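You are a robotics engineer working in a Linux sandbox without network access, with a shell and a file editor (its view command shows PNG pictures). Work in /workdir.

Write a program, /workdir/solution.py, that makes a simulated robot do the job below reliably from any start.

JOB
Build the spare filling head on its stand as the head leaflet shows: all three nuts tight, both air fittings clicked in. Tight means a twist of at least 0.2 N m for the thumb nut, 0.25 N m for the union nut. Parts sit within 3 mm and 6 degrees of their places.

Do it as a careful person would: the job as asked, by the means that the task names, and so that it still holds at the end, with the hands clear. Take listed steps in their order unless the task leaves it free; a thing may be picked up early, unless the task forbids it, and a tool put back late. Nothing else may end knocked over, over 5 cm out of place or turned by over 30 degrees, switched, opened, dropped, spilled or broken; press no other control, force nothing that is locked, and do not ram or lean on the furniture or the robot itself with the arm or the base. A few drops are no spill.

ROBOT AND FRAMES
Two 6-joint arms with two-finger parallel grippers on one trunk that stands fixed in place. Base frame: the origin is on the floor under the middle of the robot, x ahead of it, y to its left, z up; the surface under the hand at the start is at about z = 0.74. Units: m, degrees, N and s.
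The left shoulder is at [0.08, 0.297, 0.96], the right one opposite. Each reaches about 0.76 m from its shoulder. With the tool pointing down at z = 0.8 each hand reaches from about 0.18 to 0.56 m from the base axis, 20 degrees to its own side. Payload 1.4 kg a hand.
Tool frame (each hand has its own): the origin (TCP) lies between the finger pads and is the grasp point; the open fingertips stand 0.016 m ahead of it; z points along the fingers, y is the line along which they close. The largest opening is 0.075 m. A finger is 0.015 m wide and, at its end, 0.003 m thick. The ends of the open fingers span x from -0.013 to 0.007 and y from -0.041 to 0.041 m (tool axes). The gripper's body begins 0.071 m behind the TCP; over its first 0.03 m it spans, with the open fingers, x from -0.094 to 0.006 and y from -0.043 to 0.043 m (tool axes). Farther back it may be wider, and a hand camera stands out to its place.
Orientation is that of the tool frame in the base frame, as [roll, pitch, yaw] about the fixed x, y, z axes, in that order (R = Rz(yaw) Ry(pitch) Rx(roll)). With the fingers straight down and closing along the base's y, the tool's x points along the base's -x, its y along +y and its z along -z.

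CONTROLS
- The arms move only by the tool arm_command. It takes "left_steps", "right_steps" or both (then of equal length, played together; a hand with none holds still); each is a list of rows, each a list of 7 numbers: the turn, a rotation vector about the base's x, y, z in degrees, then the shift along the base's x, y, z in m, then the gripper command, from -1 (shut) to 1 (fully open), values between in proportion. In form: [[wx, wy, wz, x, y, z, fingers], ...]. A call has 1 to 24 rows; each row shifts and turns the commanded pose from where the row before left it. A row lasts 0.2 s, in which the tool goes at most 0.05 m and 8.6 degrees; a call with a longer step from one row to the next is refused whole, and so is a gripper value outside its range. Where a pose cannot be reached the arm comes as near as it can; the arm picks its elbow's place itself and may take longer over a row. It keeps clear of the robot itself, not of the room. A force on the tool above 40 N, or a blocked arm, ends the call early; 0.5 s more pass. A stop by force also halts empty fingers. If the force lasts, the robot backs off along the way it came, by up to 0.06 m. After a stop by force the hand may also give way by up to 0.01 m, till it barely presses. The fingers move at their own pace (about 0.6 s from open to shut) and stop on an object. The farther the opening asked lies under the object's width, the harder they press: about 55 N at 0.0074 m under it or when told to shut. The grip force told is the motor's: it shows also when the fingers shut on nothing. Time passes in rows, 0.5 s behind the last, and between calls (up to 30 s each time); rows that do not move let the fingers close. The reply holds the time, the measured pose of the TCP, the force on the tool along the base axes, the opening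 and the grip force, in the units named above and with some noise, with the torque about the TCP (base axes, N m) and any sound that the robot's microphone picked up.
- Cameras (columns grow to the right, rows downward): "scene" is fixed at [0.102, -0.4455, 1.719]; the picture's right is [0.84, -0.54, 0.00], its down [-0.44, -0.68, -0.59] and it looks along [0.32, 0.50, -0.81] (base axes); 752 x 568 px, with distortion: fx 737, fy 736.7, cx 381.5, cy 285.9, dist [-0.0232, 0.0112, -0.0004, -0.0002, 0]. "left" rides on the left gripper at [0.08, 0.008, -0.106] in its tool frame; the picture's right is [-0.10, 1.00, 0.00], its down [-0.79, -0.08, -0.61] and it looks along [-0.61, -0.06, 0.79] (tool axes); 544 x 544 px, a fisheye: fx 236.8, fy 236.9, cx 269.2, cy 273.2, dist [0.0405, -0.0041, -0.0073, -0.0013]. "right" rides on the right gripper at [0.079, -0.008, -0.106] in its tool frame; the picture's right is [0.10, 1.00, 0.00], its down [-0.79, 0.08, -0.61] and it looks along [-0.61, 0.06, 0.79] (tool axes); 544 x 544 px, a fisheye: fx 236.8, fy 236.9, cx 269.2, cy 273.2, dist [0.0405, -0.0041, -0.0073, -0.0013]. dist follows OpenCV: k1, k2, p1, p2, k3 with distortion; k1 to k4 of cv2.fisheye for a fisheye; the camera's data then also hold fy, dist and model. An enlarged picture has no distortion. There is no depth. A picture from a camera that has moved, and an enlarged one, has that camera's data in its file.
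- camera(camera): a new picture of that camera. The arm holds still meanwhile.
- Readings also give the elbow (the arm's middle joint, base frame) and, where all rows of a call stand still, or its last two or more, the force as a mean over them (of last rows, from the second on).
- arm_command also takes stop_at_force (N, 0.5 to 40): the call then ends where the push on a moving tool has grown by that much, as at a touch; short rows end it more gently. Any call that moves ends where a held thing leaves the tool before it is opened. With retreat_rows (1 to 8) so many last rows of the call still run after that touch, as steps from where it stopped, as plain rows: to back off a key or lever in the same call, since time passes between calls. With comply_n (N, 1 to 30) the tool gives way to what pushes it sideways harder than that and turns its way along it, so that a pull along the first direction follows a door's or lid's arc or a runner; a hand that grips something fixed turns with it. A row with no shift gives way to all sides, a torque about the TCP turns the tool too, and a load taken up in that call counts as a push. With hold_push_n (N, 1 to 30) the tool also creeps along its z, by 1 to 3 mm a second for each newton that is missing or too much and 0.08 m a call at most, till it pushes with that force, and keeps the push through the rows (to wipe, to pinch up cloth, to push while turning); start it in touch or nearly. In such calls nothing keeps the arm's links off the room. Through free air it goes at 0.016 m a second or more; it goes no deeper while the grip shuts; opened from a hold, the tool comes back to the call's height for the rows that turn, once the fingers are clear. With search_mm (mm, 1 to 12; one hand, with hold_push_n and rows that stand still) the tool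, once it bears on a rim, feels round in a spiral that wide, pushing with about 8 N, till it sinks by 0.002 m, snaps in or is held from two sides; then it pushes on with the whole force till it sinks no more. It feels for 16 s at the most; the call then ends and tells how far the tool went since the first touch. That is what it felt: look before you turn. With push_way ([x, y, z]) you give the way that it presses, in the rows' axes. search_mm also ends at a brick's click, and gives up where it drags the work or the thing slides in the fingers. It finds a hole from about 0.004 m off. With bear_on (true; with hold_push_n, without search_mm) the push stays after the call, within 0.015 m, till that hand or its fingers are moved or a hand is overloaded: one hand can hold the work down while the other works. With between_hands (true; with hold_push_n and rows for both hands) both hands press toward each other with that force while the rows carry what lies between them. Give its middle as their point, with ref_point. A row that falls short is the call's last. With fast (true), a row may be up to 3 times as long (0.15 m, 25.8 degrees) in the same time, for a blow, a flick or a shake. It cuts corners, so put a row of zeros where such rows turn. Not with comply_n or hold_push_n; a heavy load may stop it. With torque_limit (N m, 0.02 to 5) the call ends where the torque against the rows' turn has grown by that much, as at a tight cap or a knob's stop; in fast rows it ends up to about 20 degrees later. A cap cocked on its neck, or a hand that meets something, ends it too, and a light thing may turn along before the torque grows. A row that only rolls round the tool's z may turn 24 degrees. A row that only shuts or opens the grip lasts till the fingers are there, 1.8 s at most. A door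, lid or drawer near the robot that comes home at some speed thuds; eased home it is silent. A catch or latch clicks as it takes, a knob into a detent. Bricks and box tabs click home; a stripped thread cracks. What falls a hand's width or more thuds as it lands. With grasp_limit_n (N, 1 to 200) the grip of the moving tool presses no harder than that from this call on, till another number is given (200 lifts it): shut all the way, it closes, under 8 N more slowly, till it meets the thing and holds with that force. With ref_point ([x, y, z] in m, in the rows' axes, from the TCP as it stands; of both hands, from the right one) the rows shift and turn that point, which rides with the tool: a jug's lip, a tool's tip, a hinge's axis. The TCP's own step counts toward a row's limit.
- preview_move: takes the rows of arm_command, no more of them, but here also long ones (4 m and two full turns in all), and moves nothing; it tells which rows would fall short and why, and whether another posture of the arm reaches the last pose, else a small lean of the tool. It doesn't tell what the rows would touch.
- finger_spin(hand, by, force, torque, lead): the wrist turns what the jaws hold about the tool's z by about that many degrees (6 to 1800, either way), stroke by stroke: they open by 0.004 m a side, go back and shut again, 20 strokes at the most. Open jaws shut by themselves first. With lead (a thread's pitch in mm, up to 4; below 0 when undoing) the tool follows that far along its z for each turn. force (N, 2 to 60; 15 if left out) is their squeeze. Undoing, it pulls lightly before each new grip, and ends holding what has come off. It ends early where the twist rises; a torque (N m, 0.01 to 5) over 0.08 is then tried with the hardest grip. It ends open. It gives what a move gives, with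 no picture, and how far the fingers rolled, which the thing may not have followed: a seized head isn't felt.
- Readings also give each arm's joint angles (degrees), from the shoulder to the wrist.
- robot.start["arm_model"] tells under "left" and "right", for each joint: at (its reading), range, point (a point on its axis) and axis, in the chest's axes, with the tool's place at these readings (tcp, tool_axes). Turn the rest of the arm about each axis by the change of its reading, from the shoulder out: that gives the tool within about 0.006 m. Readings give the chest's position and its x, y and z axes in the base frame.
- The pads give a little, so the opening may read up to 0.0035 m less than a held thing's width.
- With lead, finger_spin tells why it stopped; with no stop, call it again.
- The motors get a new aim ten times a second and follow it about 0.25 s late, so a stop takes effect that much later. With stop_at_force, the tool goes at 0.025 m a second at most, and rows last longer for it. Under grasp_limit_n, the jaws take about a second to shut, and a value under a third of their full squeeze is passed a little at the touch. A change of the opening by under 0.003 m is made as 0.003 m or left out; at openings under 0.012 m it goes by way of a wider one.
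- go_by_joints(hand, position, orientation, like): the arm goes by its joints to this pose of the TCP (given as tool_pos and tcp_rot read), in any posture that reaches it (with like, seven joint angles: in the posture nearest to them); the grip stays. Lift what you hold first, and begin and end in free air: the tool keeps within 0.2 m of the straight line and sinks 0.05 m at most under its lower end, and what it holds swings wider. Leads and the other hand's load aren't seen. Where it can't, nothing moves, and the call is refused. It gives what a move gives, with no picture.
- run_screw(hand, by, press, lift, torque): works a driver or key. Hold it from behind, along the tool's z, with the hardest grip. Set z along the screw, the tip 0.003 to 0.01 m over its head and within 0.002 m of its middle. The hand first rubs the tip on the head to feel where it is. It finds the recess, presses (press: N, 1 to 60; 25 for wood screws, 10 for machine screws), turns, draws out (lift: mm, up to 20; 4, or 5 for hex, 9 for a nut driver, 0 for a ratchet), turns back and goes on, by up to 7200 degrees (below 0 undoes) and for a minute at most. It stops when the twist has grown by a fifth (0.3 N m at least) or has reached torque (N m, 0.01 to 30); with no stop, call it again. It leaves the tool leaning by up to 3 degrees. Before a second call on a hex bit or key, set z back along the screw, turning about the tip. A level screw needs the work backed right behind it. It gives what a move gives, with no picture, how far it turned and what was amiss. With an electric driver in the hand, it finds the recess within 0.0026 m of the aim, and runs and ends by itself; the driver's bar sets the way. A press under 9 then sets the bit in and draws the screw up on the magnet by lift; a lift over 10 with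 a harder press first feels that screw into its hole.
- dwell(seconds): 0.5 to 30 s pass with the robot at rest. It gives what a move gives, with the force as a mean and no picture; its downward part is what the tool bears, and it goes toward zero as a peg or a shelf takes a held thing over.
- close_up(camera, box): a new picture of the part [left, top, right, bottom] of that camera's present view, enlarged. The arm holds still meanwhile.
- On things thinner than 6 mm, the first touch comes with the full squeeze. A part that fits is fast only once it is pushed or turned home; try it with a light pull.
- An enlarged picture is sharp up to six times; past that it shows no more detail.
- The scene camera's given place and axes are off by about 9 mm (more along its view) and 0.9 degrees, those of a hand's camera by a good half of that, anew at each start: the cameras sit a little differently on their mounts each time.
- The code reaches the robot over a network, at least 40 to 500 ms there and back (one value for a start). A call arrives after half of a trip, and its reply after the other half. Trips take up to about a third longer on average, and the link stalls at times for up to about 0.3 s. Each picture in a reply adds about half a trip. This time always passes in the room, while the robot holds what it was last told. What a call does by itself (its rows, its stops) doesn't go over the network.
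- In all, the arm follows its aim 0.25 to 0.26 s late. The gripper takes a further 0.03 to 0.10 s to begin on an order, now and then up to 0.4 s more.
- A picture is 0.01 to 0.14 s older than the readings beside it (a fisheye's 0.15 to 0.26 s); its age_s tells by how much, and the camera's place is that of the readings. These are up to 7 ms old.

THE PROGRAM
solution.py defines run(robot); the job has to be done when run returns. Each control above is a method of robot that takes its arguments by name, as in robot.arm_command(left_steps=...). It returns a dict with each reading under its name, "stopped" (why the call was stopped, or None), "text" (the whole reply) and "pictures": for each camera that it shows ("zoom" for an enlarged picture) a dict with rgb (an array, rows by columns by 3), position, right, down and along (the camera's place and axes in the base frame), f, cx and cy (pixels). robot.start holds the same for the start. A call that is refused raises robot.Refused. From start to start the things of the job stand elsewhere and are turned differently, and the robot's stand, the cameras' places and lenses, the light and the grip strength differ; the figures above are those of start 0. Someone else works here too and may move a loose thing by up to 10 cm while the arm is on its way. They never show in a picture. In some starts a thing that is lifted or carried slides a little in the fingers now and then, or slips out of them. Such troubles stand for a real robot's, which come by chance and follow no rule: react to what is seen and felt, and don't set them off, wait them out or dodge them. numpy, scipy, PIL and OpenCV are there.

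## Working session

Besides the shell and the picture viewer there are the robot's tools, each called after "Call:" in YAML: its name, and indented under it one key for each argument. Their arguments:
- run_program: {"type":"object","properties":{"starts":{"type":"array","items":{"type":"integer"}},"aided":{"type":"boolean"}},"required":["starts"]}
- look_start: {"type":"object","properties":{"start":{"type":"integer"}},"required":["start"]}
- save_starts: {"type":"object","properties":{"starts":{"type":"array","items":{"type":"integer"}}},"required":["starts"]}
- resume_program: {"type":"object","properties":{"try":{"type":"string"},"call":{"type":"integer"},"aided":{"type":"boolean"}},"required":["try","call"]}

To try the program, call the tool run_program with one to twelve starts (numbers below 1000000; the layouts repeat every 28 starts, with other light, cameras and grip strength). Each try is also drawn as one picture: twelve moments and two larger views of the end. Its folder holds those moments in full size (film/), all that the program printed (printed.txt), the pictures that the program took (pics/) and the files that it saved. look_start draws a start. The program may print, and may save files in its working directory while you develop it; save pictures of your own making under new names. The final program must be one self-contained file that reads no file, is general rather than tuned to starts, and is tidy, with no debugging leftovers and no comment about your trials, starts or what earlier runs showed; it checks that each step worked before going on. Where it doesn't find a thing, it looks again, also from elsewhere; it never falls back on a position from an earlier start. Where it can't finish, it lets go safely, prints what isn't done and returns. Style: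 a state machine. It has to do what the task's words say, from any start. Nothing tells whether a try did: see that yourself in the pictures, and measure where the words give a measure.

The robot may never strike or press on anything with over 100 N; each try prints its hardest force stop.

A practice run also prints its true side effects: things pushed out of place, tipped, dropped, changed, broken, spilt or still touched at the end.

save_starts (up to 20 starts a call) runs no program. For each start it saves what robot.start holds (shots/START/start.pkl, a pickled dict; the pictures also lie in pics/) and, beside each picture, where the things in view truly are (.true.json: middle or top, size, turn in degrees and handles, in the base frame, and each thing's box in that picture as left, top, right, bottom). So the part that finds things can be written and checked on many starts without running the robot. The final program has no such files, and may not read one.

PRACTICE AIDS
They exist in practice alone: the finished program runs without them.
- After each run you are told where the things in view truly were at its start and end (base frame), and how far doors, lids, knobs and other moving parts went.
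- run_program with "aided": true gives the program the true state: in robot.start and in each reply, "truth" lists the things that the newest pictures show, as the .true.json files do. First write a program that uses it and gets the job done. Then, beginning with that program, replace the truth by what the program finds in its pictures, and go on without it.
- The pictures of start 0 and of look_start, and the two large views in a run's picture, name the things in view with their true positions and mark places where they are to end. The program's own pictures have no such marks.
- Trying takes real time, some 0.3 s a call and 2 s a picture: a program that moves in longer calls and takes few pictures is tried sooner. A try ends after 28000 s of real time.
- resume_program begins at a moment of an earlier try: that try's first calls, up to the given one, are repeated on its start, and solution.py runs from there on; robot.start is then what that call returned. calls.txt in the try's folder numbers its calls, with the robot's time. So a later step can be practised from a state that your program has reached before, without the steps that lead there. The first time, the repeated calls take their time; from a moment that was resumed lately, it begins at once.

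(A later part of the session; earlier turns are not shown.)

```bash
cd /workdir; cat src/j_plan.py; dev/mk.sh dev/exp2.py; awk 'length>120' src/*.py; cat dev/exp2.py; cat dev/over.sh
```

```text
# --------------------------------------------------------------------------
# Planning: grips, places to set a part down, and ways through the air
# --------------------------------------------------------------------------

HOVER = 28 * MM


@dataclasses.dataclass
class Move:
    """One carry of a part.

    grip is the tool's pose on the part; place and goal are the poses of tool and part at the end, origin is the
    part's at the start. final: it ends in the seat. tight: there is little room round the grip. levels: it only
    sets a cocked ring straight. lifted: the part has left the place where it was taken. hover: the height over
    the grip at which the hand is clear.
    """
    cost: float
    part: Part
    arm: Arm
    width: float
    opening: float
    grip: np.ndarray
    place: np.ndarray
    goal: np.ndarray
    final: bool
    tight: bool = False
    levels: bool = False
    lifted: bool = False
    hover: float = HOVER
    origin: np.ndarray = None
    setbacks: int = 0


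class Planner:
    """Chooses moves by their cost, on what is known of the bench; it moves nothing."""
    MARGINS = np.array([9, 5.5, 3]) * MM
    SKEWS = np.array([0, -22, 22, -44, 44, -67, 67, 90]) * DEG
    ROOMY, AIRY = 8 * MM, 18 * MM

    def __init__(self, arms, calibration, world):
        self.arms, self.calibration, self.world = arms, calibration, world
        self.daring, self.failures = 0, []

    def slack(self, arm, postures, opening, bodies, enough, floor=None, load=()):
        """How far the arm keeps clear beyond its margins; fingertips may come down to a floor."""
        centres, radii = arm_balls(arm.frames(postures), opening, load)
        if floor is not None:
            centres[..., 2] += np.clip(floor + 9 * MM - centres[..., 2], 0, 4.5 * MM) * (radii < 2.6 * MM)
        free = clearance(centres, radii, [*bodies, self.world.surroundings], enough)
        return np.minimum(free, arm.off_trunk(postures, opening, enough))

    def entry(self, part):
        """The height over its seat at which a part is well clear of what it goes into."""
        lifts = np.arange(0, 140, 2) * MM
        points = apply(part.drawn, part.kind.points) + lifts[:, None, None] * EZ
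        far = clearance(points, np.zeros(points.shape[1]), self.world.before(part), 20 * MM)
        return lifts[far < 11 * MM].max()

    def headroom(self, arm, T, opening, bodies):
        """The height over a pose of the tool from which on the hand is clear of these bodies."""
        lifts = HOVER + np.arange(0, 100, 12) * MM
        postures = arm.solve(np.array([shifted(T, EZ * lift) for lift in lifts]))
        centres, radii = arm_balls(arm.frames(postures), opening)
        close = clearance(centres, radii, bodies, self.ROOMY) < 5 * MM
        reachable = np.minimum.accumulate(arm.room(postures)) > 4 * DEG
        return lifts[1:][close[:-1] & reachable[1:]].max(initial=HOVER)

    def effort(self, arm, tools, lifts):
        """How awkward these tool poses are for an arm, and its postures there at each lift."""
        postures = arm.solve(np.stack([shifted(tools, EZ * lift) for lift in lifts], -3))
        room = arm.room(postures).min(-1)
        cost = 2 * np.maximum(0, 1 - room / (22 * DEG)) ** 2 + postures[..., 0, 4:] ** 2 @ [0.5, 0.25]
        return np.where(room > (2 if self.daring else 4.5) * DEG, cost + self.distrust(arm, tools), np.inf), postures

    def distrust(self, arm, tools):
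        """A cost for tool poses like those with which an arm has lately failed."""
        return sum(2 * np.exp(3 * (np.einsum("...ij,ij", tools[..., :3, :3], T[:3, :3]) - 3))
                   * (np.linalg.norm((tools - T)[..., :2, 3], axis=-1) < 60 * MM)
                   for who, T in self.failures if who is arm)

    def tools(self, part, T, skews):
        """For each grip of a part at pose T: the tool's poses, and how far each is askew to a lying part."""
        grips = part.kind.grips[0][:, None]
        if part.kind.folds or abs(T[2, 2]) > 0.9:
            return T @ part.kind.turns @ grips, np.zeros(len(part.kind.turns))
        tools = T @ hinge(2, bearing(T[2, :2]) + np.array([0, math.pi])) @ grips
        tools, skews = np.repeat(tools @ pose(PAD), len(skews), 1), np.tile(skews, 2)
        tools[..., :3, :3] = hinge(2, skews)[:, :3, :3] @ tools[..., :3, :3]
        return tools @ pose(-PAD), abs(skews)

    def holds(self, arm, part, T, lift, bodies=None, seat=False, wanted=True):
        """For each grip of a part at pose T: the least cost, the tool's pose, the opening and if room is tight."""
        grips, widths, costs = part.kind.grips
        tools, skews = self.tools(part, T, self.SKEWS if T is part.T else [0])
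        cost, postures = self.effort(arm, tools, np.linspace(0, 1, 3) ** 1.5 * lift)
        cost[(abs(tools[..., 2, 1]) > 0.2) | (tools[..., 2, 2] > 0.2) | ~np.reshape(wanted, (-1, 1))] = np.inf
        cost += ((np.arccos(np.clip(-tools[..., 2, 2], -1, 1)) - 20 * DEG) / ((40 if seat else 60) * DEG)) ** 2
        cost += costs[:, None] + skews / (11 * DEG)
        lengths = np.ptp(part.shape.corners[:, 2]) + 2 * abs((grips @ pose(PAD))[:, 2, 3:] - part.shape.middle[2])
        spans = np.minimum((widths[:, None] + 16 * MM * np.sin(skews)) / np.cos(skews),
                           widths[:, None] * np.cos(skews) + lengths.round(2) * np.sin(skews))
        cost[spans > OPEN - 6 * MM] = np.inf
        openings, tight = np.zeros(cost.shape), np.zeros(cost.shape, bool)
        fitted = seat or (T is part.T and part.entered)
        floor = np.inf if fitted else part.floor(T)
        for span in np.unique(spans[np.isfinite(cost)]) if bodies is not None else ():
            chosen, tried = np.nonzero(np.isfinite(cost) & (spans == span)), np.minimum(span + 2 * self.MARGINS, OPEN)
            shut = [] if fitted else [max(span - 12 * MM, 0)]
            slack = np.array([self.slack(arm, postures[chosen].reshape(-1, 6), opening, bodies, self.ROOMY, floor)
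                              .reshape(-1, 3).min(1) for opening in (*tried, *shut)])
            slack = np.minimum.accumulate(slack[::-1])[::-1][:len(tried)]
            crowding = 2 * (1 - slack / self.ROOMY) ** 2 + [[0.3 * fitted], [0.3 * (not fitted)], [2]]
            crowding -= np.minimum(slack, 0) / MM
            crowding[slack < -(2 + self.daring) * MM * (T is part.T)] = np.inf
            cost[chosen] += crowding.min(0)
            openings[chosen], tight[chosen] = tried[crowding.argmin(0)], crowding.min(0) > 1.8
        best = np.arange(len(cost)), cost.argmin(1)
        return cost[best], tools[best], openings[best], tight[best]

    def seat_holds(self, arm, part, bodies):
        T = shifted(part.drawn, EZ * part.kind.drop)
        return self.holds(arm, part, T, self.entry(part) - part.kind.drop, bodies, seat=True)

    @functools.lru_cache(maxsize=40)
    def later_holds(self, arm, part):
        return self.seat_holds(arm, part, self.world.before(part))

    @staticmethod
    def move(part, arm, pick, place, goal, final):
        best = (pick[0] + place[0]).argmin()
        return Move(pick[0][best] + place[0][best], part, arm, part.kind.grips[1][best], pick[2][best],
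                    inv(part.T) @ pick[1][best], place[1][best], goal, final, pick[3][best])

    def direct(self, part, bodies):
        """The best move that takes a part straight to its seat; its cost may be infinite."""
        moves = []
        for arm in self.arms.values():
            pick = self.holds(arm, part, part.T, HOVER, bodies)
            moves.append(self.move(part, arm, pick, self.seat_holds(arm, part, bodies), part.seat, True))
        return min(moves, key=lambda move: move.cost)

    def onward(self, part, T, bodies=None):
        """The cost of taking a part from pose T to its seat when its turn has come, or else of standing it up."""
        costs, standing_up = [], np.where((part.kind.grips[0][:, 2, 2] < -0.55) & (T[2, 2] < 0.9), 9, np.inf)
        for arm in self.arms.values():
            seat = np.minimum(self.later_holds(arm, part)[0], standing_up)
            costs.append((self.holds(arm, part, T, HOVER, bodies, wanted=np.isfinite(seat))[0] + seat).min())
        return min(costs)

    def spots(self, part):
        """Free places on the table, each with a cost for how cramped it is."""
        cells = self.world.grid(15 * MM).reshape(-1, 3)
        columns = cells[:, None] + np.array([4, 20, 60])[:, None] * EZ * MM
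        free = np.minimum(clearance(columns, np.zeros(3), self.world.things(part), 0.2), self.world.margin(cells))
        free -= np.sort(part.shape.high - part.shape.low)[1] / 2
        shoulders = np.array([apply(self.calibration.base, arm.chain.foot) for arm in self.arms.values()])
        away = np.linalg.norm((cells[:, None] - shoulders)[..., :2], axis=-1)
        cost = 2 * np.maximum(0, 1 - free / (45 * MM)) ** 2
        rank = np.where(free > 12 * MM, cost + (away.min(1) / 0.1 - 3.6) ** 2 + away.max(1) / 0.3, np.inf)
        found = []
        while len(found) < 10 and np.isfinite(rank.min()):
            found.append((cells[rank.argmin()], cost[rank.argmin()]))
            rank[np.linalg.norm(cells - found[-1][0], axis=1) < 60 * MM] = np.inf
        return found

    def stage(self, part, keep_clear=None):
        """The best move that sets a part down where it can be taken to its seat from, or None."""
        bodies = self.world.bodies(part)
        picks = {arm: self.holds(arm, part, part.T, HOVER, bodies) for arm in self.arms.values()}
        picks = {arm: pick for arm, pick in picks.items() if np.isfinite(pick[0]).any()}
        things, lying = self.world.things(part), part.T[2, 2] < 0.9
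        rests = [rest for rest in part.kind.rests if rest[2, 2] > 0.9 or (lying and abs(rest[2, 2]) < 0.13)]
        options = []
        for (spot, cramped), rest in itertools.product(self.spots(part) if picks else (), rests):
            period = 360 if rest[2, 2] < 0.9 else 360 // (part.kind.folds or 360)
            for turn in range(0, period, 30):
                T = hinge(2, turn * DEG, spot) @ rest
                points = apply(T, part.kind.points)
                if clearance(points[None], np.zeros(len(points)), things, 20 * MM)[0] < 10 * MM:
                    continue
                if keep_clear is not None and norm(spot - keep_clear) < 0.15:
                    continue
                onward = self.onward(part, T)
                for arm, pick in picks.items() if np.isfinite(onward) else ():
                    hope = cramped + onward + (pick[0] + self.holds(arm, part, T, HOVER)[0]).min()
                    options.append((hope, cramped, arm, T))
        moves, later = [], self.world.before(part) + [p for p in self.world.loose() if p is not part]
        for hope, cramped, arm, T in sorted(options, key=lambda option: option[0])[:40]:
            if not np.isfinite(hope) or len(moves) == 5:
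                break
            place = self.holds(arm, part, T, HOVER, bodies, wanted=np.isfinite(picks[arm][0]))
            move = self.move(part, arm, picks[arm], place, T, False)
            if np.isfinite(move.cost):
                move.cost += cramped + self.onward(part, T, later)
            if np.isfinite(move.cost):
                moves.append(move)
        return min(moves, key=lambda move: move.cost, default=None)

    def aside(self, move):
        """Changes a move so that it sets the part down in a free place, lying as it does now."""
        arm, part = move.arm, move.part
        spots, cramped = zip(*self.spots(part))
        under = np.append(part.middle[:2], part.floor(part.T))
        motions = np.concatenate([hinge(2, np.arange(0, 360, 30) * DEG, spot) for spot in spots]) @ pose(-under)
        cost, postures = self.effort(arm, motions @ arm.T, (0, HOVER))
        slack = self.slack(arm, postures[:, 0], move.opening, self.world.bodies(part), self.ROOMY, 0)
        best = motions[(cost + np.repeat(cramped, 12) + 9 * (1 - slack / self.ROOMY) ** 2).argmin()]
        move.goal, move.place, move.final = best @ part.T, best @ arm.T, False

    def unblock(self, part):
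        """A move that takes away the nearest loose part that hems this one in, or None."""
        near = sorted((p for p in self.world.loose() if p is not part), key=lambda p: norm(p.middle - part.middle))
        for hope in (self.direct, self.any_hold):
            gone = [part]
            for neighbour in near if np.isinf(hope(part, self.world.bodies(part)).cost) else ():
                if np.isinf(hope(part, self.world.bodies(*gone, neighbour)).cost):
                    gone.append(neighbour)
                elif move := self.stage(neighbour, keep_clear=part.middle):
                    return move
        return None

    def any_hold(self, part, bodies):
        picks = [(arm, self.holds(arm, part, part.T, HOVER, bodies)) for arm in self.arms.values()]
        return min((self.move(part, arm, pick, pick, part.T, False) for arm, pick in picks), key=lambda move: move.cost)

    def in_the_way(self, part):
        """Tells if a loose part has to be moved before the head is built up over it or in front of it."""
        points = abs(apply(part.T, part.kind.points))
        if ((points[:, 0] < 134 * MM) & (points[:, 1] < 42 * MM)).any():
            return True
        if abs(part.middle[0]) > 0.3 or part.middle[1] < -0.15:
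            return False
        now, later = (self.any_hold(part, self.world.before(when)).cost for when in (self.world.due(), part))
        return later >= now + 1.5

    def dare(self, plan, part):
        """The move that a plan gives for a part, with narrower margins if need be; or None."""
        for self.daring in (0, 1.5, 3, 6, 9):
            move = plan(part)
            if move:
                break
        self.daring = 0
        return move

    def advance(self, part):
        """The next move toward seating a part, or None."""
        direct = self.direct(part, self.world.bodies(part))
        staged = self.stage(part) if direct.cost > 6 else None
        if staged and staged.cost < direct.cost + 1 - 2 * part.handled:
            return staged
        return direct if np.isfinite(direct.cost) else self.unblock(part)

    def sweep(self, part):
        """The best stroke round a nut, as a move with a grip for each 10 degrees."""
        angles, options = np.arange(720, 0, -10) * DEG, []
        for arm, (grip, width, _) in itertools.product(self.arms.values(), zip(*part.kind.grips)):
            if grip[0, 2] > -0.1 and grip[2, 2] < -0.49:
                tools, opening = hinge(2, angles) @ grip, min(width + 22 * MM, OPEN)
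                postures = arm.solve(part.drawn @ tools)
                friction = abs(np.gradient(postures, 10 * DEG, axis=0)) @ (Arm.STIFFNESS * Arm.DRAG[0])
                free = (arm.room(postures) > 9 * DEG) & (abs(postures[:, 4]) < 65 * DEG) & (friction < 3.5)
                free &= arm.room(arm.solve(shifted(part.drawn, EZ * HOVER) @ tools)) > 3 * DEG
                free &= self.slack(arm, postures, opening, self.world.bodies(part), self.ROOMY, part.kind.seat) > 0
                for run in ndimage.find_objects(ndimage.label(free)[0]):
                    spare = max(0, len(tools[run]) - 17) // 2
                    run = slice(run[0].start + spare, run[0].stop - spare)
                    if len(tools[run]) > 5:
                        cost = 5 * friction[run].mean() - len(tools[run]) + 2 * self.distrust(arm, tools[run][0])
                        options.append(Move(cost, part, arm, width, opening, tools[run], None, part.seat, True))
        if not options:
            raise Trouble(f"no room to turn the {part.kind.name}")
        return min(options, key=lambda move: move.cost)

    def straddle(self, part):
        """The best move that takes a cocked ring by its outside and turns it level, or None."""
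        ring, moves = part.kind.hoop, []
        grips, (width, *_), _ = ring.grips
        grips, opening = (ring.turns @ grips[grips[:, 2, 2] < -0.45, None]).reshape(-1, 4, 4), width + 14 * MM
        picks, places = part.T @ grips, shifted(ring.nearest(part.seat, part.T), EZ * ring.drop) @ grips
        for arm in self.arms.values():
            cost = 20 * picks[:, 2, 1] ** 2 + 4 * (1 + places[:, 2, 2])
            for tools in (picks, places):
                effort, postures = self.effort(arm, tools, (0, HOVER))
                slack = self.slack(arm, postures[:, 0], opening, self.world.bodies(part), MM)
                cost += effort - np.minimum(slack, 0) / MM
            grip, place = grips[cost.argmin()], places[cost.argmin()]
            if cost.min() < 15:
                moves.append(Move(cost.min(), part, arm, width, opening, grip, place, part.seat, True, levels=True))
        return min(moves, key=lambda move: move.cost, default=None)

    @staticmethod
    def ladder(arm, q):
        """Ways out of a posture: straight up by more and more, and then also back; the tool leans where it has to."""
        T = arm.frames(q)[-1]
        back = (arm.foot - T[:3, 3]) * [1, 1, 0]
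        leans, aheads = np.array(list(itertools.product(np.arange(-30, 60, 3) * DEG, (0, 15 * MM)))).T
        tools = np.array([shifted(turned(T, np.cross(EZ, unit(back)) * lean, apply(T, PAD)), EY * ahead)
                          for lean, ahead in zip(leans, aheads)])

        def rung(shift):
            postures = arm.solve(shifted(tools, shift))
            ease = np.minimum(arm.room(postures) / (4 * DEG), arm.off_trunk(postures, OPEN, 10 * MM) / (10 * MM))
            best = postures[(ease - abs(leans) * 0.2 / shift[2] - aheads / 0.05).argmax()]
            return np.clip(best, arm.chain.low + 4 * DEG, arm.chain.high - 4 * DEG)

        ways, up = [[q]], [q]
        for lift in np.array([25, 55, 95, 140, 190, 245, 300]) * MM:
            if T[2, 3] + lift < 0.36:
                up = up + [rung(EZ * lift)]
                ways += [up, up + [rung(EZ * lift + back * max(0, 1 - 0.3 / norm(back)))]]
        return ways

    @staticmethod
    def scramble(arm, q, slack):
        """Ways out of a posture under an overhang: each small step is the best of many for room and height."""
        way = [q]
        while len(way) < 30 and arm.frames(way[-1])[-1][2, 3] < 0.22:
            steps = RANDOM.normal(size=(80, 6)) * RANDOM.uniform(0.04, 0.2, (80, 1)) * Arm.STRIDE
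            tries = way[-1] + steps
            free = np.minimum(slack(tries), slack(tries - steps / 2) + MM)
            merit = arm.frames(tries)[-1][:, 2, 3] + 3 * free + 20 * np.minimum(free - 4 * MM, 0)
            way = way + [tries[(merit + np.minimum(arm.room(tries) - 4 * DEG, 0)).argmax()]]
            yield way

    def skims(self, arm, goal):
        """Ways that keep the tool low while it goes toward a posture, the longest first."""
        way = self.ladder(arm, arm.q)[:2][-1]
        T, there = arm.frames(np.array([way[-1], goal]))[-1]
        for share in (0.8, 0.65, 0.5, 0.35):
            shift = share * gap(T, there)[0] * [1, 1, 0]
            swivel = bearing(T[:3, 3] + shift - arm.foot) - bearing(T[:3, 3] - arm.foot)
            q = arm.solve(shifted(turned(T, EZ * swivel, T[:3, 3]), shift))
            if arm.room(q) > 5 * DEG:
                yield list(map(tuple, [*way, q]))

    def route(self, arm, goal):
        """Postures that lead an arm to this one clear of everything, or None."""
        mate = arm.mate
        bodies = self.world.bodies(arm.part) + arm_bodies(mate.frames(), mate.opening)
        load = [np.insert(apply(arm.hold, arm.part.kind.points), 3, 0, axis=1)] if arm.part else []

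        def slack(postures):
            return self.slack(arm, postures, max(arm.opening, arm.grip), bodies, self.AIRY, load=load)

        @functools.cache
        def narrowest(a, b):
            count = 2 + int(max(abs(np.subtract(a, b)) * [3, 3, 2, 1.5, 1, 1]) / (6 * DEG))
            return slack(np.linspace(a, b, count)).min()

        def cost(way):
            """The way's length; a load is best kept low and away from the table's edges."""
            way = np.array(way)
            points = arm.frames(np.linspace(way[:-1], way[1:], 5))[-1][..., :3, 3]
            peril = np.exp(-self.world.margin(points) / (0.03 + 0.5 * points[..., 2])).mean(0)
            return (abs(np.diff(way, axis=0)) / Arm.STRIDE).max(1) @ (1 + 30 * peril * bool(load))

        def climbing(ways):
            for way in (list(map(tuple, way)) for way in ways):
                least = min(narrowest(way[0], way[0]) - 1.5 * MM, 3 * MM)
                if all(narrowest(a, b) >= least for a, b in itertools.pairwise(way)):
                    yield way

        def exits(q):
            ways = list(climbing(self.ladder(arm, q)))
            if arm.frames(np.array(ways[-1][-1]))[-1][2, 3] < 0.15:
                ways += climbing(self.scramble(arm, q, slack))
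            return ways

        outs = exits(arm.q)
        for skim in self.skims(arm, goal) if load else ():
            if skim[:-1] in outs and narrowest(*skim[-2:]) >= self.AIRY:
                outs += [skim + way[1:] for way in exits(np.array(skim[-1]))]
                break
        ways = sorted(itertools.product(outs, exits(goal)), key=lambda pair: cost(pair[0] + pair[1][::-1]))
        detours = [[(q[0], *arm.FOLDED[1:]) for q in ends] for ends in ([goal], [arm.q], [arm.q, goal])]
        for detour, wanted in itertools.product(([], *detours), (self.AIRY, self.AIRY / 2, 2 * MM)):
            for out, home in ways:
                if all(narrowest(a, b) >= wanted for a, b in itertools.pairwise([out[-1], *detour, home[-1]])):
                    return list(np.array(out[1:] + detour + home[::-1]))
        return None
@spy(Job, 'check')
def _(orig, self):
    p = self.part
    try: return orig(self)
    finally:
        m = _LAST.get('seen')
        if m is not None and p.T is not None:
            d, w = gap(p.kind.nearest(p.seat, p.T), p.T)
            print('  checked', _save(self, m.views, p, 'check'), p.kind.name, _sup(m), 'off', d / MM, w / DEG, _true(self, p))
        elif m is not None: print('  checked', _save(self, m.views, p, 'check'), p.kind.name, _sup(m), 'NOT SEEN')
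#!/bin/bash
# usage: over.sh NNN
for d in /workdir/runs/$1_start*; do echo "== $(basename $d)"; awk '/^[A-Z_]+ call /{c=$3} /^[A-Z_]+:|!!|Trace|Error/{sub(/; the commanded pose.*/,""); print c, $0}' $d/dev.txt | cut -c1-${W:-130}; done
```

Call:
run_program:
  starts: [98,99,100,101,102,103,105,120]

```text
start 98: the program ran to its end; ended at 3027 s after 1660 calls; force stops 0; side effects: none; picture: runs/051_start98/film.png
truly, at the start (base frame, m): drip dish middle [0.579, -0.421, 0.749], turned -101.0 degrees; buffer middle [0.451, -0.122, 0.746], turned -10.0 degrees; buffer middle [0.579, 0.062, 0.746], turned 48.0 degrees; carrier plate middle [0.313, 0.007, 0.748], turned -91.0 degrees; valve body middle [0.634, -0.3, 0.779], turned 149.0 degrees; nozzle liner middle [0.617, 0.273, 0.791], turned -134.0 degrees; valve stem middle [0.316, 0.341, 0.789], turned -105.0 degrees; valve spring middle [0.417, -0.077, 0.753], turned -164.0 degrees; valve gasket middle [0.355, -0.32, 0.75], turned -90.0 degrees; air cylinder middle [0.347, -0.198, 0.764], turned -105.0 degrees; cap gripper middle [0.582, 0.006, 0.78], turned -81.0 degrees; photo eye middle [0.461, 0.129, 0.763], turned 160.0 degrees; thumb nut middle [0.398, 0.123, 0.75], turned -120.0 degrees; thumb nut middle [0.457, -0.338, 0.75], turned 104.0 degrees; union nut middle [0.683, -0.424, 0.757], turned -80.0 degrees; blue air fitting middle [0.424, 0.035, 0.748], turned 154.0 degrees
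truly, at the end (base frame, m): drip dish middle [0.515, -0.064, 0.757], turned -90.0 degrees; buffer middle [0.514, -0.146, 0.824], turned 5.0 degrees; carrier plate middle [0.515, -0.03, 0.838], turned -90.0 degrees; valve body middle [0.515, -0.065, 0.824], turned 89.0 degrees; air cylinder middle [0.515, -0.066, 0.893], turned -86.0 degrees; cap gripper middle [0.515, 0.006, 0.822], turned -90.0 degrees; photo eye middle [0.514, 0.049, 0.843], turned 126.0 degrees; thumb nut middle [0.515, 0.085, 0.85], turned -126.0 degrees; thumb nut middle [0.515, -0.145, 0.85], turned 126.0 degrees; union nut middle [0.515, -0.065, 0.871], turned -52.0 degrees; blue air fitting middle [0.515, -0.066, 0.923], turned -149.0 degrees; black air fitting middle [0.515, 0.006, 0.868], turned 90.0 degrees; tap plunger middle [0.375, -0.615, 0.758], turned -90.0 degrees
done 17 troubles 4 cpu 268 MB 398

start 99: the program ran to its end; ended at 2581 s after 1373 calls; force stops 0; side effects: none; picture: runs/051_start99/film.png
truly, at the start (base frame, m): drip dish middle [0.641, -0.338, 0.749], turned 154.0 degrees; buffer middle [0.433, 0.028, 0.746], turned 112.0 degrees; buffer middle [0.406, 0.171, 0.746], turned -17.0 degrees; carrier plate middle [0.352, 0.004, 0.748], turned -95.0 degrees; valve body middle [0.569, -0.15, 0.779], turned 151.0 degrees; nozzle liner middle [0.541, 0.189, 0.774], turned -172.0 degrees; valve stem middle [0.314, 0.171, 0.789], turned 8.0 degrees; valve spring middle [0.712, -0.242, 0.753], turned 46.0 degrees; valve gasket middle [0.355, -0.27, 0.75], turned -90.0 degrees; air cylinder middle [0.47, -0.279, 0.764], turned -117.0 degrees; cap gripper middle [0.582, 0.032, 0.78], turned 100.0 degrees; photo eye middle [0.598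, 0.257, 0.763], turned -69.0 degrees; thumb nut middle [0.569, -0.226, 0.75], turned 160.0 degrees; thumb nut middle [0.46, -0.129, 0.75], turned 60.0 degrees; union nut middle [0.431, -0.362, 0.757], turned -172.0 degrees; blue air fitting middle [0.488, 0.395, 0.748], turned 75.0 degrees
truly, at the end (base frame, m): drip dish middle [0.514, -0.015, 0.757], turned -90.0 degrees; buffer middle [0.515, -0.096, 0.824], turned 110.0 degrees; carrier plate middle [0.515, 0.02, 0.838], turned -90.0 degrees; valve body middle [0.515, -0.015, 0.824], turned 89.0 degrees; air cylinder middle [0.515, -0.016, 0.893], turned -92.0 degrees; cap gripper middle [0.516, 0.055, 0.822], turned 90.0 degrees; photo eye middle [0.516, 0.1, 0.843], turned -121.0 degrees; thumb nut middle [0.515, -0.095, 0.85], turned 176.0 degrees; thumb nut middle [0.515, 0.135, 0.85], turned 118.0 degrees; union nut middle [0.515, -0.015, 0.871], turned -152.0 degrees; blue air fitting middle [0.515, -0.016, 0.923], turned -116.0 degrees; black air fitting middle [0.516, 0.055, 0.868], turned -178.0 degrees; tap plunger middle [0.375, -0.565, 0.758], turned -90.0 degrees; tap body middle [0.375, -0.637, 0.774], turned 0.0 degrees
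done 17 troubles 1 cpu 193 MB 404

start 100: the program ran to its end; ended at 2691 s after 1940 calls; force stops 0; side effects: valve liner on the floor; picture: runs/051_start100/film.png
truly, at the start (base frame, m): drip dish middle [0.455, -0.296, 0.749], turned 169.0 degrees; buffer middle [0.654, 0.01, 0.746], turned 104.0 degrees; buffer middle [0.363, 0.207, 0.746], turned 176.0 degrees; carrier plate middle [0.373, -0.032, 0.748], turned 87.0 degrees; valve body middle [0.622, -0.105, 0.779], turned -97.0 degrees; nozzle liner middle [0.556, 0.063, 0.799], turned 178.0 degrees; valve stem middle [0.432, 0.146, 0.789], turned 123.0 degrees; valve spring middle [0.444, -0.158, 0.753], turned -141.0 degrees; valve gasket middle [0.401, -0.216, 0.75], turned -90.0 degrees; air cylinder middle [0.556, -0.266, 0.764], turned -54.0 degrees; cap gripper middle [0.354, 0.366, 0.78], turned -40.0 degrees; photo eye middle [0.341, 0.274, 0.748], turned 94.0 degrees; thumb nut middle [0.509, 0.224, 0.75], turned -43.0 degrees; thumb nut middle [0.485, -0.215, 0.75], turned -153.0 degrees; union nut middle [0.519, -0.109, 0.757], turned 28.0 degrees; blue air fitting middle [0.47, 0.034, 0.748], turned -131.0 degrees
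truly, at the end (base frame, m): drip dish middle [0.565, 0.035, 0.757], turned 89.0 degrees; carrier plate middle [0.564, 0.07, 0.838], turned -90.0 degrees; valve body middle [0.564, 0.034, 0.824], turned -90.0 degrees; valve stem middle [0.432, 0.146, 0.789], turned 123.0 degrees; valve spring middle [0.444, -0.158, 0.753], turned -141.0 degrees; valve gasket middle [0.401, -0.216, 0.75], turned -90.0 degrees; air cylinder middle [0.556, -0.266, 0.764], turned -54.0 degrees; cap gripper middle [0.354, 0.366, 0.78], turned -40.0 degrees; photo eye middle [0.341, 0.274, 0.748], turned 94.0 degrees; thumb nut middle [0.565, 0.185, 0.85], turned -31.0 degrees; thumb nut middle [0.565, -0.045, 0.85], turned -138.0 degrees; union nut middle [0.519, -0.109, 0.757], turned 28.0 degrees; blue air fitting middle [0.47, 0.034, 0.748], turned -131.0 degrees; black air fitting middle [0.51, 0.47, 0.747], turned -54.0 degrees; tap plunger middle [0.425, -0.515, 0.758], turned -90.0 degrees
done 7 troubles 42 cpu 388 MB 418

start 101: the program ran to its end; ended at 2115 s after 1303 calls; force stops 0; side effects: none; picture: runs/051_start101/film.png
truly, at the start (base frame, m): drip dish middle [0.54, -0.403, 0.749], turned 27.0 degrees; buffer middle [0.55, 0.238, 0.746], turned 25.0 degrees; buffer middle [0.329, 0.33, 0.746], turned -169.0 degrees; carrier plate middle [0.27, -0.054, 0.748], turned -89.0 degrees; valve body middle [0.373, -0.215, 0.779], turned 179.0 degrees; nozzle liner middle [0.506, 0.34, 0.791], turned 37.0 degrees; valve stem middle [0.453, 0.119, 0.789], turned 141.0 degrees; valve spring middle [0.364, 0.056, 0.753], turned 116.0 degrees; valve gasket middle [0.303, -0.325, 0.75], turned -89.0 degrees; air cylinder middle [0.452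, -0.299, 0.764], turned 86.0 degrees; cap gripper middle [0.534, 0.083, 0.78], turned 15.0 degrees; photo eye middle [0.271, 0.249, 0.763], turned -59.0 degrees; thumb nut middle [0.526, -0.116, 0.75], turned -63.0 degrees; thumb nut middle [0.325, 0.135, 0.75], turned -27.0 degrees; union nut middle [0.379, -0.449, 0.757], turned -123.0 degrees; blue air fitting middle [0.476, -0.046, 0.756], turned -49.0 degrees
truly, at the end (base frame, m): drip dish middle [0.464, -0.066, 0.757], turned 90.0 degrees; buffer middle [0.465, -0.146, 0.824], turned -33.0 degrees; buffer middle [0.465, 0.085, 0.824], turned 153.0 degrees; carrier plate middle [0.465, -0.031, 0.838], turned -90.0 degrees; valve body middle [0.465, -0.066, 0.824], turned -91.0 degrees; nozzle liner middle [0.464, -0.066, 0.824], turned -8.0 degrees; air cylinder middle [0.465, -0.066, 0.893], turned 106.0 degrees; cap gripper middle [0.465, 0.005, 0.822], turned -90.0 degrees; photo eye middle [0.465, 0.049, 0.843], turned -71.0 degrees; thumb nut middle [0.465, -0.145, 0.85], turned -25.0 degrees; thumb nut middle [0.465, 0.085, 0.85], turned -45.0 degrees; union nut middle [0.465, -0.066, 0.871], turned -77.0 degrees; blue air fitting middle [0.465, -0.066, 0.923], turned 96.0 degrees; black air fitting middle [0.465, 0.005, 0.868], turned 149.0 degrees; tap plunger middle [0.325, -0.615, 0.758], turned -90.0 degrees; tap body middle [0.325, -0.687, 0.774], turned 0.0 degrees
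done 17 troubles 0 cpu 190 MB 370

start 102: the program ran to its end; ended at 2646 s after 1487 calls; force stops 0; side effects: none; picture: runs/051_start102/film.png
truly, at the start (base frame, m): drip dish middle [0.328, -0.311, 0.749], turned -129.0 degrees; buffer middle [0.391, 0.005, 0.746], turned 14.0 degrees; buffer middle [0.355, 0.46, 0.746], turned 46.0 degrees; carrier plate middle [0.316, 0.089, 0.748], turned 93.0 degrees; valve body middle [0.486, -0.153, 0.779], turned -101.0 degrees; nozzle liner middle [0.56, 0.097, 0.775], turned 93.0 degrees; valve stem middle [0.614, 0.394, 0.789], turned 149.0 degrees; valve spring middle [0.467, -0.33, 0.753], turned 15.0 degrees; valve gasket middle [0.305, -0.22, 0.75], turned -90.0 degrees; air cylinder middle [0.519, -0.25, 0.764], turned 65.0 degrees; cap gripper middle [0.392, 0.167, 0.78], turned 101.0 degrees; photo eye middle [0.434, 0.232, 0.763], turned -160.0 degrees; thumb nut middle [0.261, 0.399, 0.75], turned 180.0 degrees; thumb nut middle [0.526, -0.048, 0.75], turned -15.0 degrees; union nut middle [0.357, -0.13, 0.757], turned -161.0 degrees; blue air fitting middle [0.387, 0.067, 0.748], turned -13.0 degrees
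truly, at the end (base frame, m): drip dish middle [0.464, 0.034, 0.757], turned -90.0 degrees; buffer middle [0.465, -0.045, 0.824], turned -30.0 degrees; carrier plate middle [0.465, 0.069, 0.838], turned -90.0 degrees; valve body middle [0.465, 0.034, 0.824], turned -91.0 degrees; air cylinder middle [0.464, 0.034, 0.893], turned 99.0 degrees; cap gripper middle [0.466, 0.106, 0.822], turned 90.0 degrees; photo eye middle [0.465, 0.149, 0.843], turned -171.0 degrees; thumb nut middle [0.465, 0.185, 0.85], turned 99.0 degrees; thumb nut middle [0.465, -0.045, 0.85], turned 20.0 degrees; union nut middle [0.465, 0.034, 0.871], turned -143.0 degrees; blue air fitting middle [0.464, 0.034, 0.923], turned -19.0 degrees; black air fitting middle [0.466, 0.106, 0.868], turned -151.0 degrees; tap plunger middle [0.325, -0.515, 0.758], turned -90.0 degrees; tap body middle [0.325, -0.587, 0.774], turned 0.0 degrees; tap plunger middle [0.395, -0.515, 0.758], turned -90.0 degrees; tap body middle [0.395, -0.587, 0.774], turned 0.0 degrees
done 17 troubles 2 cpu 270 MB 394

start 103: the program ran to its end; ended at 2455 s after 1539 calls; force stops 0; side effects: none; picture: runs/051_start103/film.png
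truly, at the start (base frame, m): drip dish middle [0.619, -0.377, 0.749], turned -101.0 degrees; buffer middle [0.477, 0.133, 0.746], turned 161.0 degrees; buffer middle [0.45, 0.461, 0.746], turned 44.0 degrees; carrier plate middle [0.395, 0.079, 0.748], turned -96.0 degrees; valve body middle [0.735, -0.214, 0.779], turned -117.0 degrees; nozzle liner middle [0.738, 0.381, 0.791], turned -102.0 degrees; valve stem middle [0.386, 0.364, 0.789], turned 24.0 degrees; valve spring middle [0.451, -0.108, 0.753], turned -168.0 degrees; valve gasket middle [0.405, -0.22, 0.75], turned -90.0 degrees; air cylinder middle [0.519, -0.101, 0.764], turned -97.0 degrees; cap gripper middle [0.634, 0.16, 0.78], turned 168.0 degrees; photo eye middle [0.645, 0.373, 0.763], turned 158.0 degrees; thumb nut middle [0.455, -0.316, 0.75], turned 85.0 degrees; thumb nut middle [0.34, -0.279, 0.75], turned -96.0 degrees; union nut middle [0.504, -0.195, 0.757], turned -126.0 degrees; blue air fitting middle [0.5, 0.066, 0.748], turned -72.0 degrees
truly, at the end (base frame, m): drip dish middle [0.566, 0.035, 0.757], turned -91.0 degrees; buffer middle [0.566, 0.185, 0.824], turned 168.0 degrees; carrier plate middle [0.565, 0.07, 0.838], turned -90.0 degrees; valve body middle [0.565, 0.035, 0.824], turned -91.0 degrees; nozzle liner middle [0.565, 0.035, 0.824], turned -141.0 degrees; air cylinder middle [0.565, 0.035, 0.893], turned -99.0 degrees; cap gripper middle [0.565, 0.106, 0.822], turned 90.0 degrees; photo eye middle [0.566, 0.15, 0.843], turned 103.0 degrees; thumb nut middle [0.565, 0.185, 0.85], turned 160.0 degrees; thumb nut middle [0.565, -0.045, 0.85], turned -68.0 degrees; union nut middle [0.565, 0.035, 0.871], turned -118.0 degrees; blue air fitting middle [0.565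, 0.035, 0.923], turned -174.0 degrees; black air fitting middle [0.565, 0.106, 0.868], turned 162.0 degrees; tap plunger middle [0.425, -0.515, 0.758], turned -90.0 degrees
done 17 troubles 1 cpu 224 MB 419

start 105: the program ran to its end; ended at 2691 s after 1475 calls; force stops 0; side effects: none; picture: runs/051_start105/film.png
truly, at the start (base frame, m): drip dish middle [0.68, -0.34, 0.749], turned -9.0 degrees; buffer middle [0.667, 0.321, 0.746], turned 5.0 degrees; buffer middle [0.506, -0.257, 0.746], turned -53.0 degrees; carrier plate middle [0.316, 0.03, 0.748], turned -93.0 degrees; valve body middle [0.646, -0.45, 0.779], turned -164.0 degrees; nozzle liner middle [0.523, 0.172, 0.791], turned 37.0 degrees; valve stem middle [0.623, 0.001, 0.789], turned 67.0 degrees; valve spring middle [0.618, -0.21, 0.753], turned -112.0 degrees; valve gasket middle [0.355, -0.27, 0.75], turned -90.0 degrees; air cylinder middle [0.483, -0.191, 0.764], turned 43.0 degrees; cap gripper middle [0.32, 0.241, 0.78], turned -169.0 degrees; photo eye middle [0.638, 0.279, 0.763], turned 153.0 degrees; thumb nut middle [0.422, -0.324, 0.75], turned -55.0 degrees; thumb nut middle [0.417, -0.396, 0.75], turned -101.0 degrees; union nut middle [0.413, 0.066, 0.757], turned -56.0 degrees; blue air fitting middle [0.463, 0.363, 0.748], turned -5.0 degrees
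truly, at the end (base frame, m): drip dish middle [0.515, -0.016, 0.757], turned 91.0 degrees; buffer middle [0.515, -0.095, 0.824], turned -19.0 degrees; buffer middle [0.516, 0.134, 0.824], turned 2.0 degrees; carrier plate middle [0.515, 0.02, 0.838], turned -90.0 degrees; valve body middle [0.515, -0.015, 0.824], turned -91.0 degrees; nozzle liner middle [0.515, -0.016, 0.824], turned 38.0 degrees; air cylinder middle [0.514, -0.016, 0.893], turned 62.0 degrees; cap gripper middle [0.516, 0.056, 0.822], turned -90.0 degrees; photo eye middle [0.515, 0.099, 0.843], turned 98.0 degrees; thumb nut middle [0.515, -0.095, 0.85], turned -80.0 degrees; thumb nut middle [0.515, 0.135, 0.85], turned -35.0 degrees; union nut middle [0.515, -0.015, 0.871], turned -70.0 degrees; blue air fitting middle [0.514, -0.016, 0.923], turned -136.0 degrees; black air fitting middle [0.516, 0.056, 0.868], turned -31.0 degrees; tap plunger middle [0.375, -0.565, 0.758], turned -90.0 degrees; tap body middle [0.375, -0.637, 0.774], turned 0.0 degrees
done 17 troubles 2 cpu 206 MB 400

start 120: the program ran to its end; ended at 2357 s after 1414 calls; force stops 0; side effects: none; picture: runs/051_start120/film.png
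truly, at the start (base frame, m): drip dish middle [0.463, -0.292, 0.749], turned 163.0 degrees; buffer middle [0.371, 0.473, 0.746], turned 81.0 degrees; buffer middle [0.399, -0.099, 0.746], turned 70.0 degrees; carrier plate middle [0.302, 0.119, 0.748], turned -92.0 degrees; valve body middle [0.549, -0.183, 0.779], turned 84.0 degrees; nozzle liner middle [0.483, 0.192, 0.799], turned 51.0 degrees; valve stem middle [0.298, 0.322, 0.789], turned 29.0 degrees; valve spring middle [0.47, -0.102, 0.753], turned 79.0 degrees; valve gasket middle [0.352, -0.174, 0.75], turned -100.0 degrees; air cylinder middle [0.375, -0.269, 0.764], turned -3.0 degrees; cap gripper middle [0.387, 0.134, 0.78], turned -145.0 degrees; photo eye middle [0.349, 0.514, 0.763], turned -149.0 degrees; thumb nut middle [0.472, -0.031, 0.75], turned 54.0 degrees; thumb nut middle [0.501, 0.268, 0.75], turned 119.0 degrees; union nut middle [0.569, -0.078, 0.757], turned 165.0 degrees; blue air fitting middle [0.647, 0.374, 0.748], turned 80.0 degrees
truly, at the end (base frame, m): drip dish middle [0.515, 0.085, 0.757], turned -89.0 degrees; buffer middle [0.515, 0.005, 0.824], turned -39.0 degrees; buffer middle [0.515, 0.235, 0.824], turned 101.0 degrees; carrier plate middle [0.515, 0.12, 0.838], turned -90.0 degrees; valve body middle [0.514, 0.085, 0.824], turned 89.0 degrees; nozzle liner middle [0.515, 0.085, 0.824], turned 42.0 degrees; air cylinder middle [0.514, 0.085, 0.893], turned 32.0 degrees; cap gripper middle [0.515, 0.156, 0.822], turned -90.0 degrees; photo eye middle [0.515, 0.2, 0.843], turned 117.0 degrees; thumb nut middle [0.515, 0.235, 0.85], turned 9.0 degrees; thumb nut middle [0.515, 0.005, 0.85], turned -180.0 degrees; union nut middle [0.514, 0.085, 0.871],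 turned 171.0 degrees; blue air fitting middle [0.514, 0.085, 0.923], turned -90.0 degrees; black air fitting middle [0.515, 0.156, 0.868], turned -155.0 degrees; tap plunger middle [0.375, -0.465, 0.758], turned -90.0 degrees; tap body middle [0.375, -0.537, 0.774], turned 0.0 degrees
done 17 troubles 2 cpu 178 MB 383
```

```bash
cd /workdir; W=170 dev/over.sh 051; cat dev/f.sh
```

```text
== 051_start100
201    !! 203 {'stopped': 'stopped in row 6 (left hand): the held thing left the tool
201    !! 204 {'heard': 'thud'}
201 CARRY: the left arm stopped in row 6 (left hand): the held thing left the tool
373 REACH: the carrier plate is not where it seemed to be
921 SEEK: the nozzle liner is not on the bench
923 CHECK: the nozzle liner is not seen in its place
1033 SEEK: the nozzle liner is not on the bench
1035 CHECK: the nozzle liner is not seen in its place
1143 SEEK: the nozzle liner is not on the bench
1145 CHECK: the nozzle liner is not seen in its place
1253 SEEK: the nozzle liner is not on the bench
1255 CHECK: the nozzle liner is not seen in its place
1366 SEEK: the nozzle liner is not on the bench
1368 CHECK: the nozzle liner is not seen in its place
1478 SEEK: the nozzle liner is not on the bench
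1480 CHECK: the nozzle liner is not seen in its place
1591 SEEK: the nozzle liner is not on the bench
1593 CHECK: the nozzle liner is not seen in its place
1703 SEEK: the nozzle liner is not on the bench
1705 CHECK: the nozzle liner is not seen in its place
1816 SEEK: the nozzle liner is not on the bench
1819 CHECK: the nozzle liner is not seen in its place
1929 SEEK: the nozzle liner is not on the bench
1931 CHECK: the nozzle liner is not seen in its place
== 051_start101
1214    !! 1215 {'heard': 'snap'}
1294    !! 1295 {'heard': 'snap'}
== 051_start102
894 CHECK: the valve spring is 1.9 mm and 1 degrees off
1151    !! 1152 {'stopped': 'stopped in row 7 (left hand): the held thing left the tool
1151 CARRY: the left arm stopped in row 7 (left hand): the held thing left the tool
1439    !! 1440 {'heard': 'snap'}
1477    !! 1478 {'heard': 'snap'}
== 051_start103
1038 CHECK: the valve spring is 2.7 mm and 0 degrees off
1456    !! 1494 {'heard': 'snap'}
1530    !! 1531 {'heard': 'snap'}
== 051_start105
239 REACH: the drip dish has been moved
440    !! 446 {'stopped': 'stopped in row 9 (right hand): the held thing left the tool
440 GRASP: the right arm stopped in row 9 (right hand): the held thing left the tool
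1383    !! 1384 {'heard': 'snap'}
1465    !! 1466 {'heard': 'snap'}
== 051_start120
98 REACH: the valve spring has been moved
294    !! 296 {'stopped': 'stopped in row 21 (left hand): the arm was blocked
294 SET_DOWN: the left arm stopped in row 21 (left hand): the arm was blocked
1346    !! 1366 {'heard': 'snap'}
1405    !! 1406 {'heard': 'snap'}
== 051_start98
1286    !! 1307 {'stopped': 'stopped in row 8 (right hand): the held thing left the tool
1286 GRASP: the right arm stopped in row 8 (right hand): the held thing left the tool
1364 REACH: the black air fitting has been moved
1428    !! 1449 {'stopped': 'stopped in row 7 (right hand): the held thing left the tool
1428 GRASP: the right arm stopped in row 7 (right hand): the held thing left the tool
1533 INSERT: the black air fitting has missed its seat
1566    !! 1586 {'heard': 'snap'}
1650    !! 1651 {'heard': 'snap'}
== 051_start99
895 CHECK: the valve spring is 2.2 mm and 1 degrees off
1275    !! 1280 {'heard': 'snap'}
1363    !! 1364 {'heard': 'snap'}
f () 
{ 
    awk -v a=$2 -v b=$3 '/^[A-Z_]+ call /{c=$3} c>=a && c<=b' runs/$1/dev.txt | grep -v "^ *reg\|^CHOOSE call\|^CHECK call" | sed -E 's/ [lrs][^ ]* 0\.[0-9]+\/[0-9]+ [0-9.]+mm [0-9.]+°(\|[lrs][^ ]* 0\.[0-9]+\/[0-9]+ [0-9.]+mm [0-9.]+°)*//' | cut -c1-${4:-230}
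}
```

```bash
cd /workdir; . dev/f.sh; f 051_start100 150 260 260; sed -n 195,210p runs/051_start100/calls.txt | cut -c1-600; ls runs/051_start100 runs/051_start100/ck | head -60
```

```text
CARRY call 164 t 215.9 cpu 27
INSERT call 168 t 228.2 cpu 27
  measure #9 sup 0.69 0.91/167 moved [-1.38 -0.29 -0.69] [0.19 0.39 0.02] off [-1.3   0.73 45.48] [0.4  0.44 0.  ] 
   settle left True [ 1.76 -0.08 -4.55] -> [-0.05 -0.29  0.25] [-0.62 -0.04  0.38] 6.3s
  measure #10 sup 0.69 0.91/186 moved [-0.31 -0.06 -0.29] [-0.12  0.04  0.  ] off [ 0.2   0.87 40.39] [ 0.51  0.07 -0.  ] 
   press [1] [0.] F [-2.7, 2.8, 1.5] off [-1.3  -1.47 26.34] [-0.62  0.87 -0.  ] 
   press [2] [0.] F [0.2, -1.2, 5.5] off [-0.49 -0.92 -1.76] [-0.41 -0.07 -0.  ] 
RELEASE call 183 t 247.5 cpu 27
   fingers [0.03] 33.2 0.1
  checked #11 buffer sup 0.69 1.00/261 off [ 0.63 -0.55 -0.11] [-1.14  0.22 -0.  ] 
REACH call 189 t 251.5 cpu 31 nozzle liner left stage [ -90. -202.    0.] cost 0.7 tilt 30
  eye_on #12 True sup 0.78 1.14/232 [-1.04 -0.53  0.2 ] [ 0.34 -0.3   0.01] 
GRASP call 195 t 261.8 cpu 32
   settle left True [-0.46 -0.38 -1.91] -> [-0.75  0.07  0.54] [-0.23  0.04  0.07] 1.0s
  eye_on #13 True sup 0.66 0.98/247 [ 1.07 -0.46  0.13] [-0.18  0.11 -0.  ] 
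   settle left True [ 0.41 -0.25  0.67] -> [ 0.41 -0.25  0.67] [-0.41  0.15  0.07] 0.0s
   fingers [  0 200] 39.9 57.7
CARRY call 201 t 270.8 cpu 32
   !! 203 {'stopped': 'stopped in row 6 (left hand): the held thing left the tool; the commanded pose is now the measured one', 'heard': 'thud'}
   !! 204 {'heard': 'thud'}
CARRY: the left arm stopped in row 6 (left hand): the held thing left the tool; the commanded pose is now the measured one
RECOVER call 205 t 278.7 cpu 33
   fingers [0.06] 58.9 0.1
SURVEY call 209 t 291.4 cpu 33
  found 9 plate 83 [101, -191, 8] | dish 101 [366, -110, 9] | gripper 71 [-296, -211, 40] | cylinder 69 [335, -9, 24] | gasket 97 [285, -163, 10] | eye 64 [-204, -224, 8][-0.2, -0.98, -0.05] | nut 97 [-155, -56, 10] | nut 94 [284, -80, 10] | body 52 [175, 57, 
  found 18  MISSING ['nozzle liner']
195 262.7 s close_up
196 265.2 s arm_command
197 266.2 s arm_command
198 266.2 s close_up
199 267.8 s arm_command
200 268.6 s arm_command
201 270.8 s arm_command
202 275.2 s arm_command
203 277.2 s arm_command
204 277.9 s go_by_joints
205 278.7 s go_by_joints
206 279.5 s arm_command
207 283.6 s arm_command
208 287.5 s arm_command
209 291.4 s arm_command
210 294.9 s arm_command
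runs/051_start100:
calls.txt
ck
dev.txt
film
film.png
log.pkl
ov
pics
printed.txt
solution.py
start.pkl

runs/051_start100/ck:
0.pkl
1033.pkl
1035.pkl
1038.pkl
1041.pkl
106.pkl
110.pkl
1143.pkl
1145.pkl
1148.pkl
1151.pkl
1253.pkl
1255.pkl
1258.pkl
1261.pkl
133.pkl
136.pkl
1366.pkl
1368.pkl
1371.pkl
1374.pkl
139.pkl
145.pkl
1478.pkl
1480.pkl
1483.pkl
1486.pkl
1591.pkl
1593.pkl
1596.pkl
1599.pkl
164.pkl
168.pkl
1703.pkl
1705.pkl
1708.pkl
1711.pkl
1816.pkl
1819.pkl
1822.pkl
1825.pkl
183.pkl
186.pkl
189.pkl
1929.pkl
1931.pkl
```

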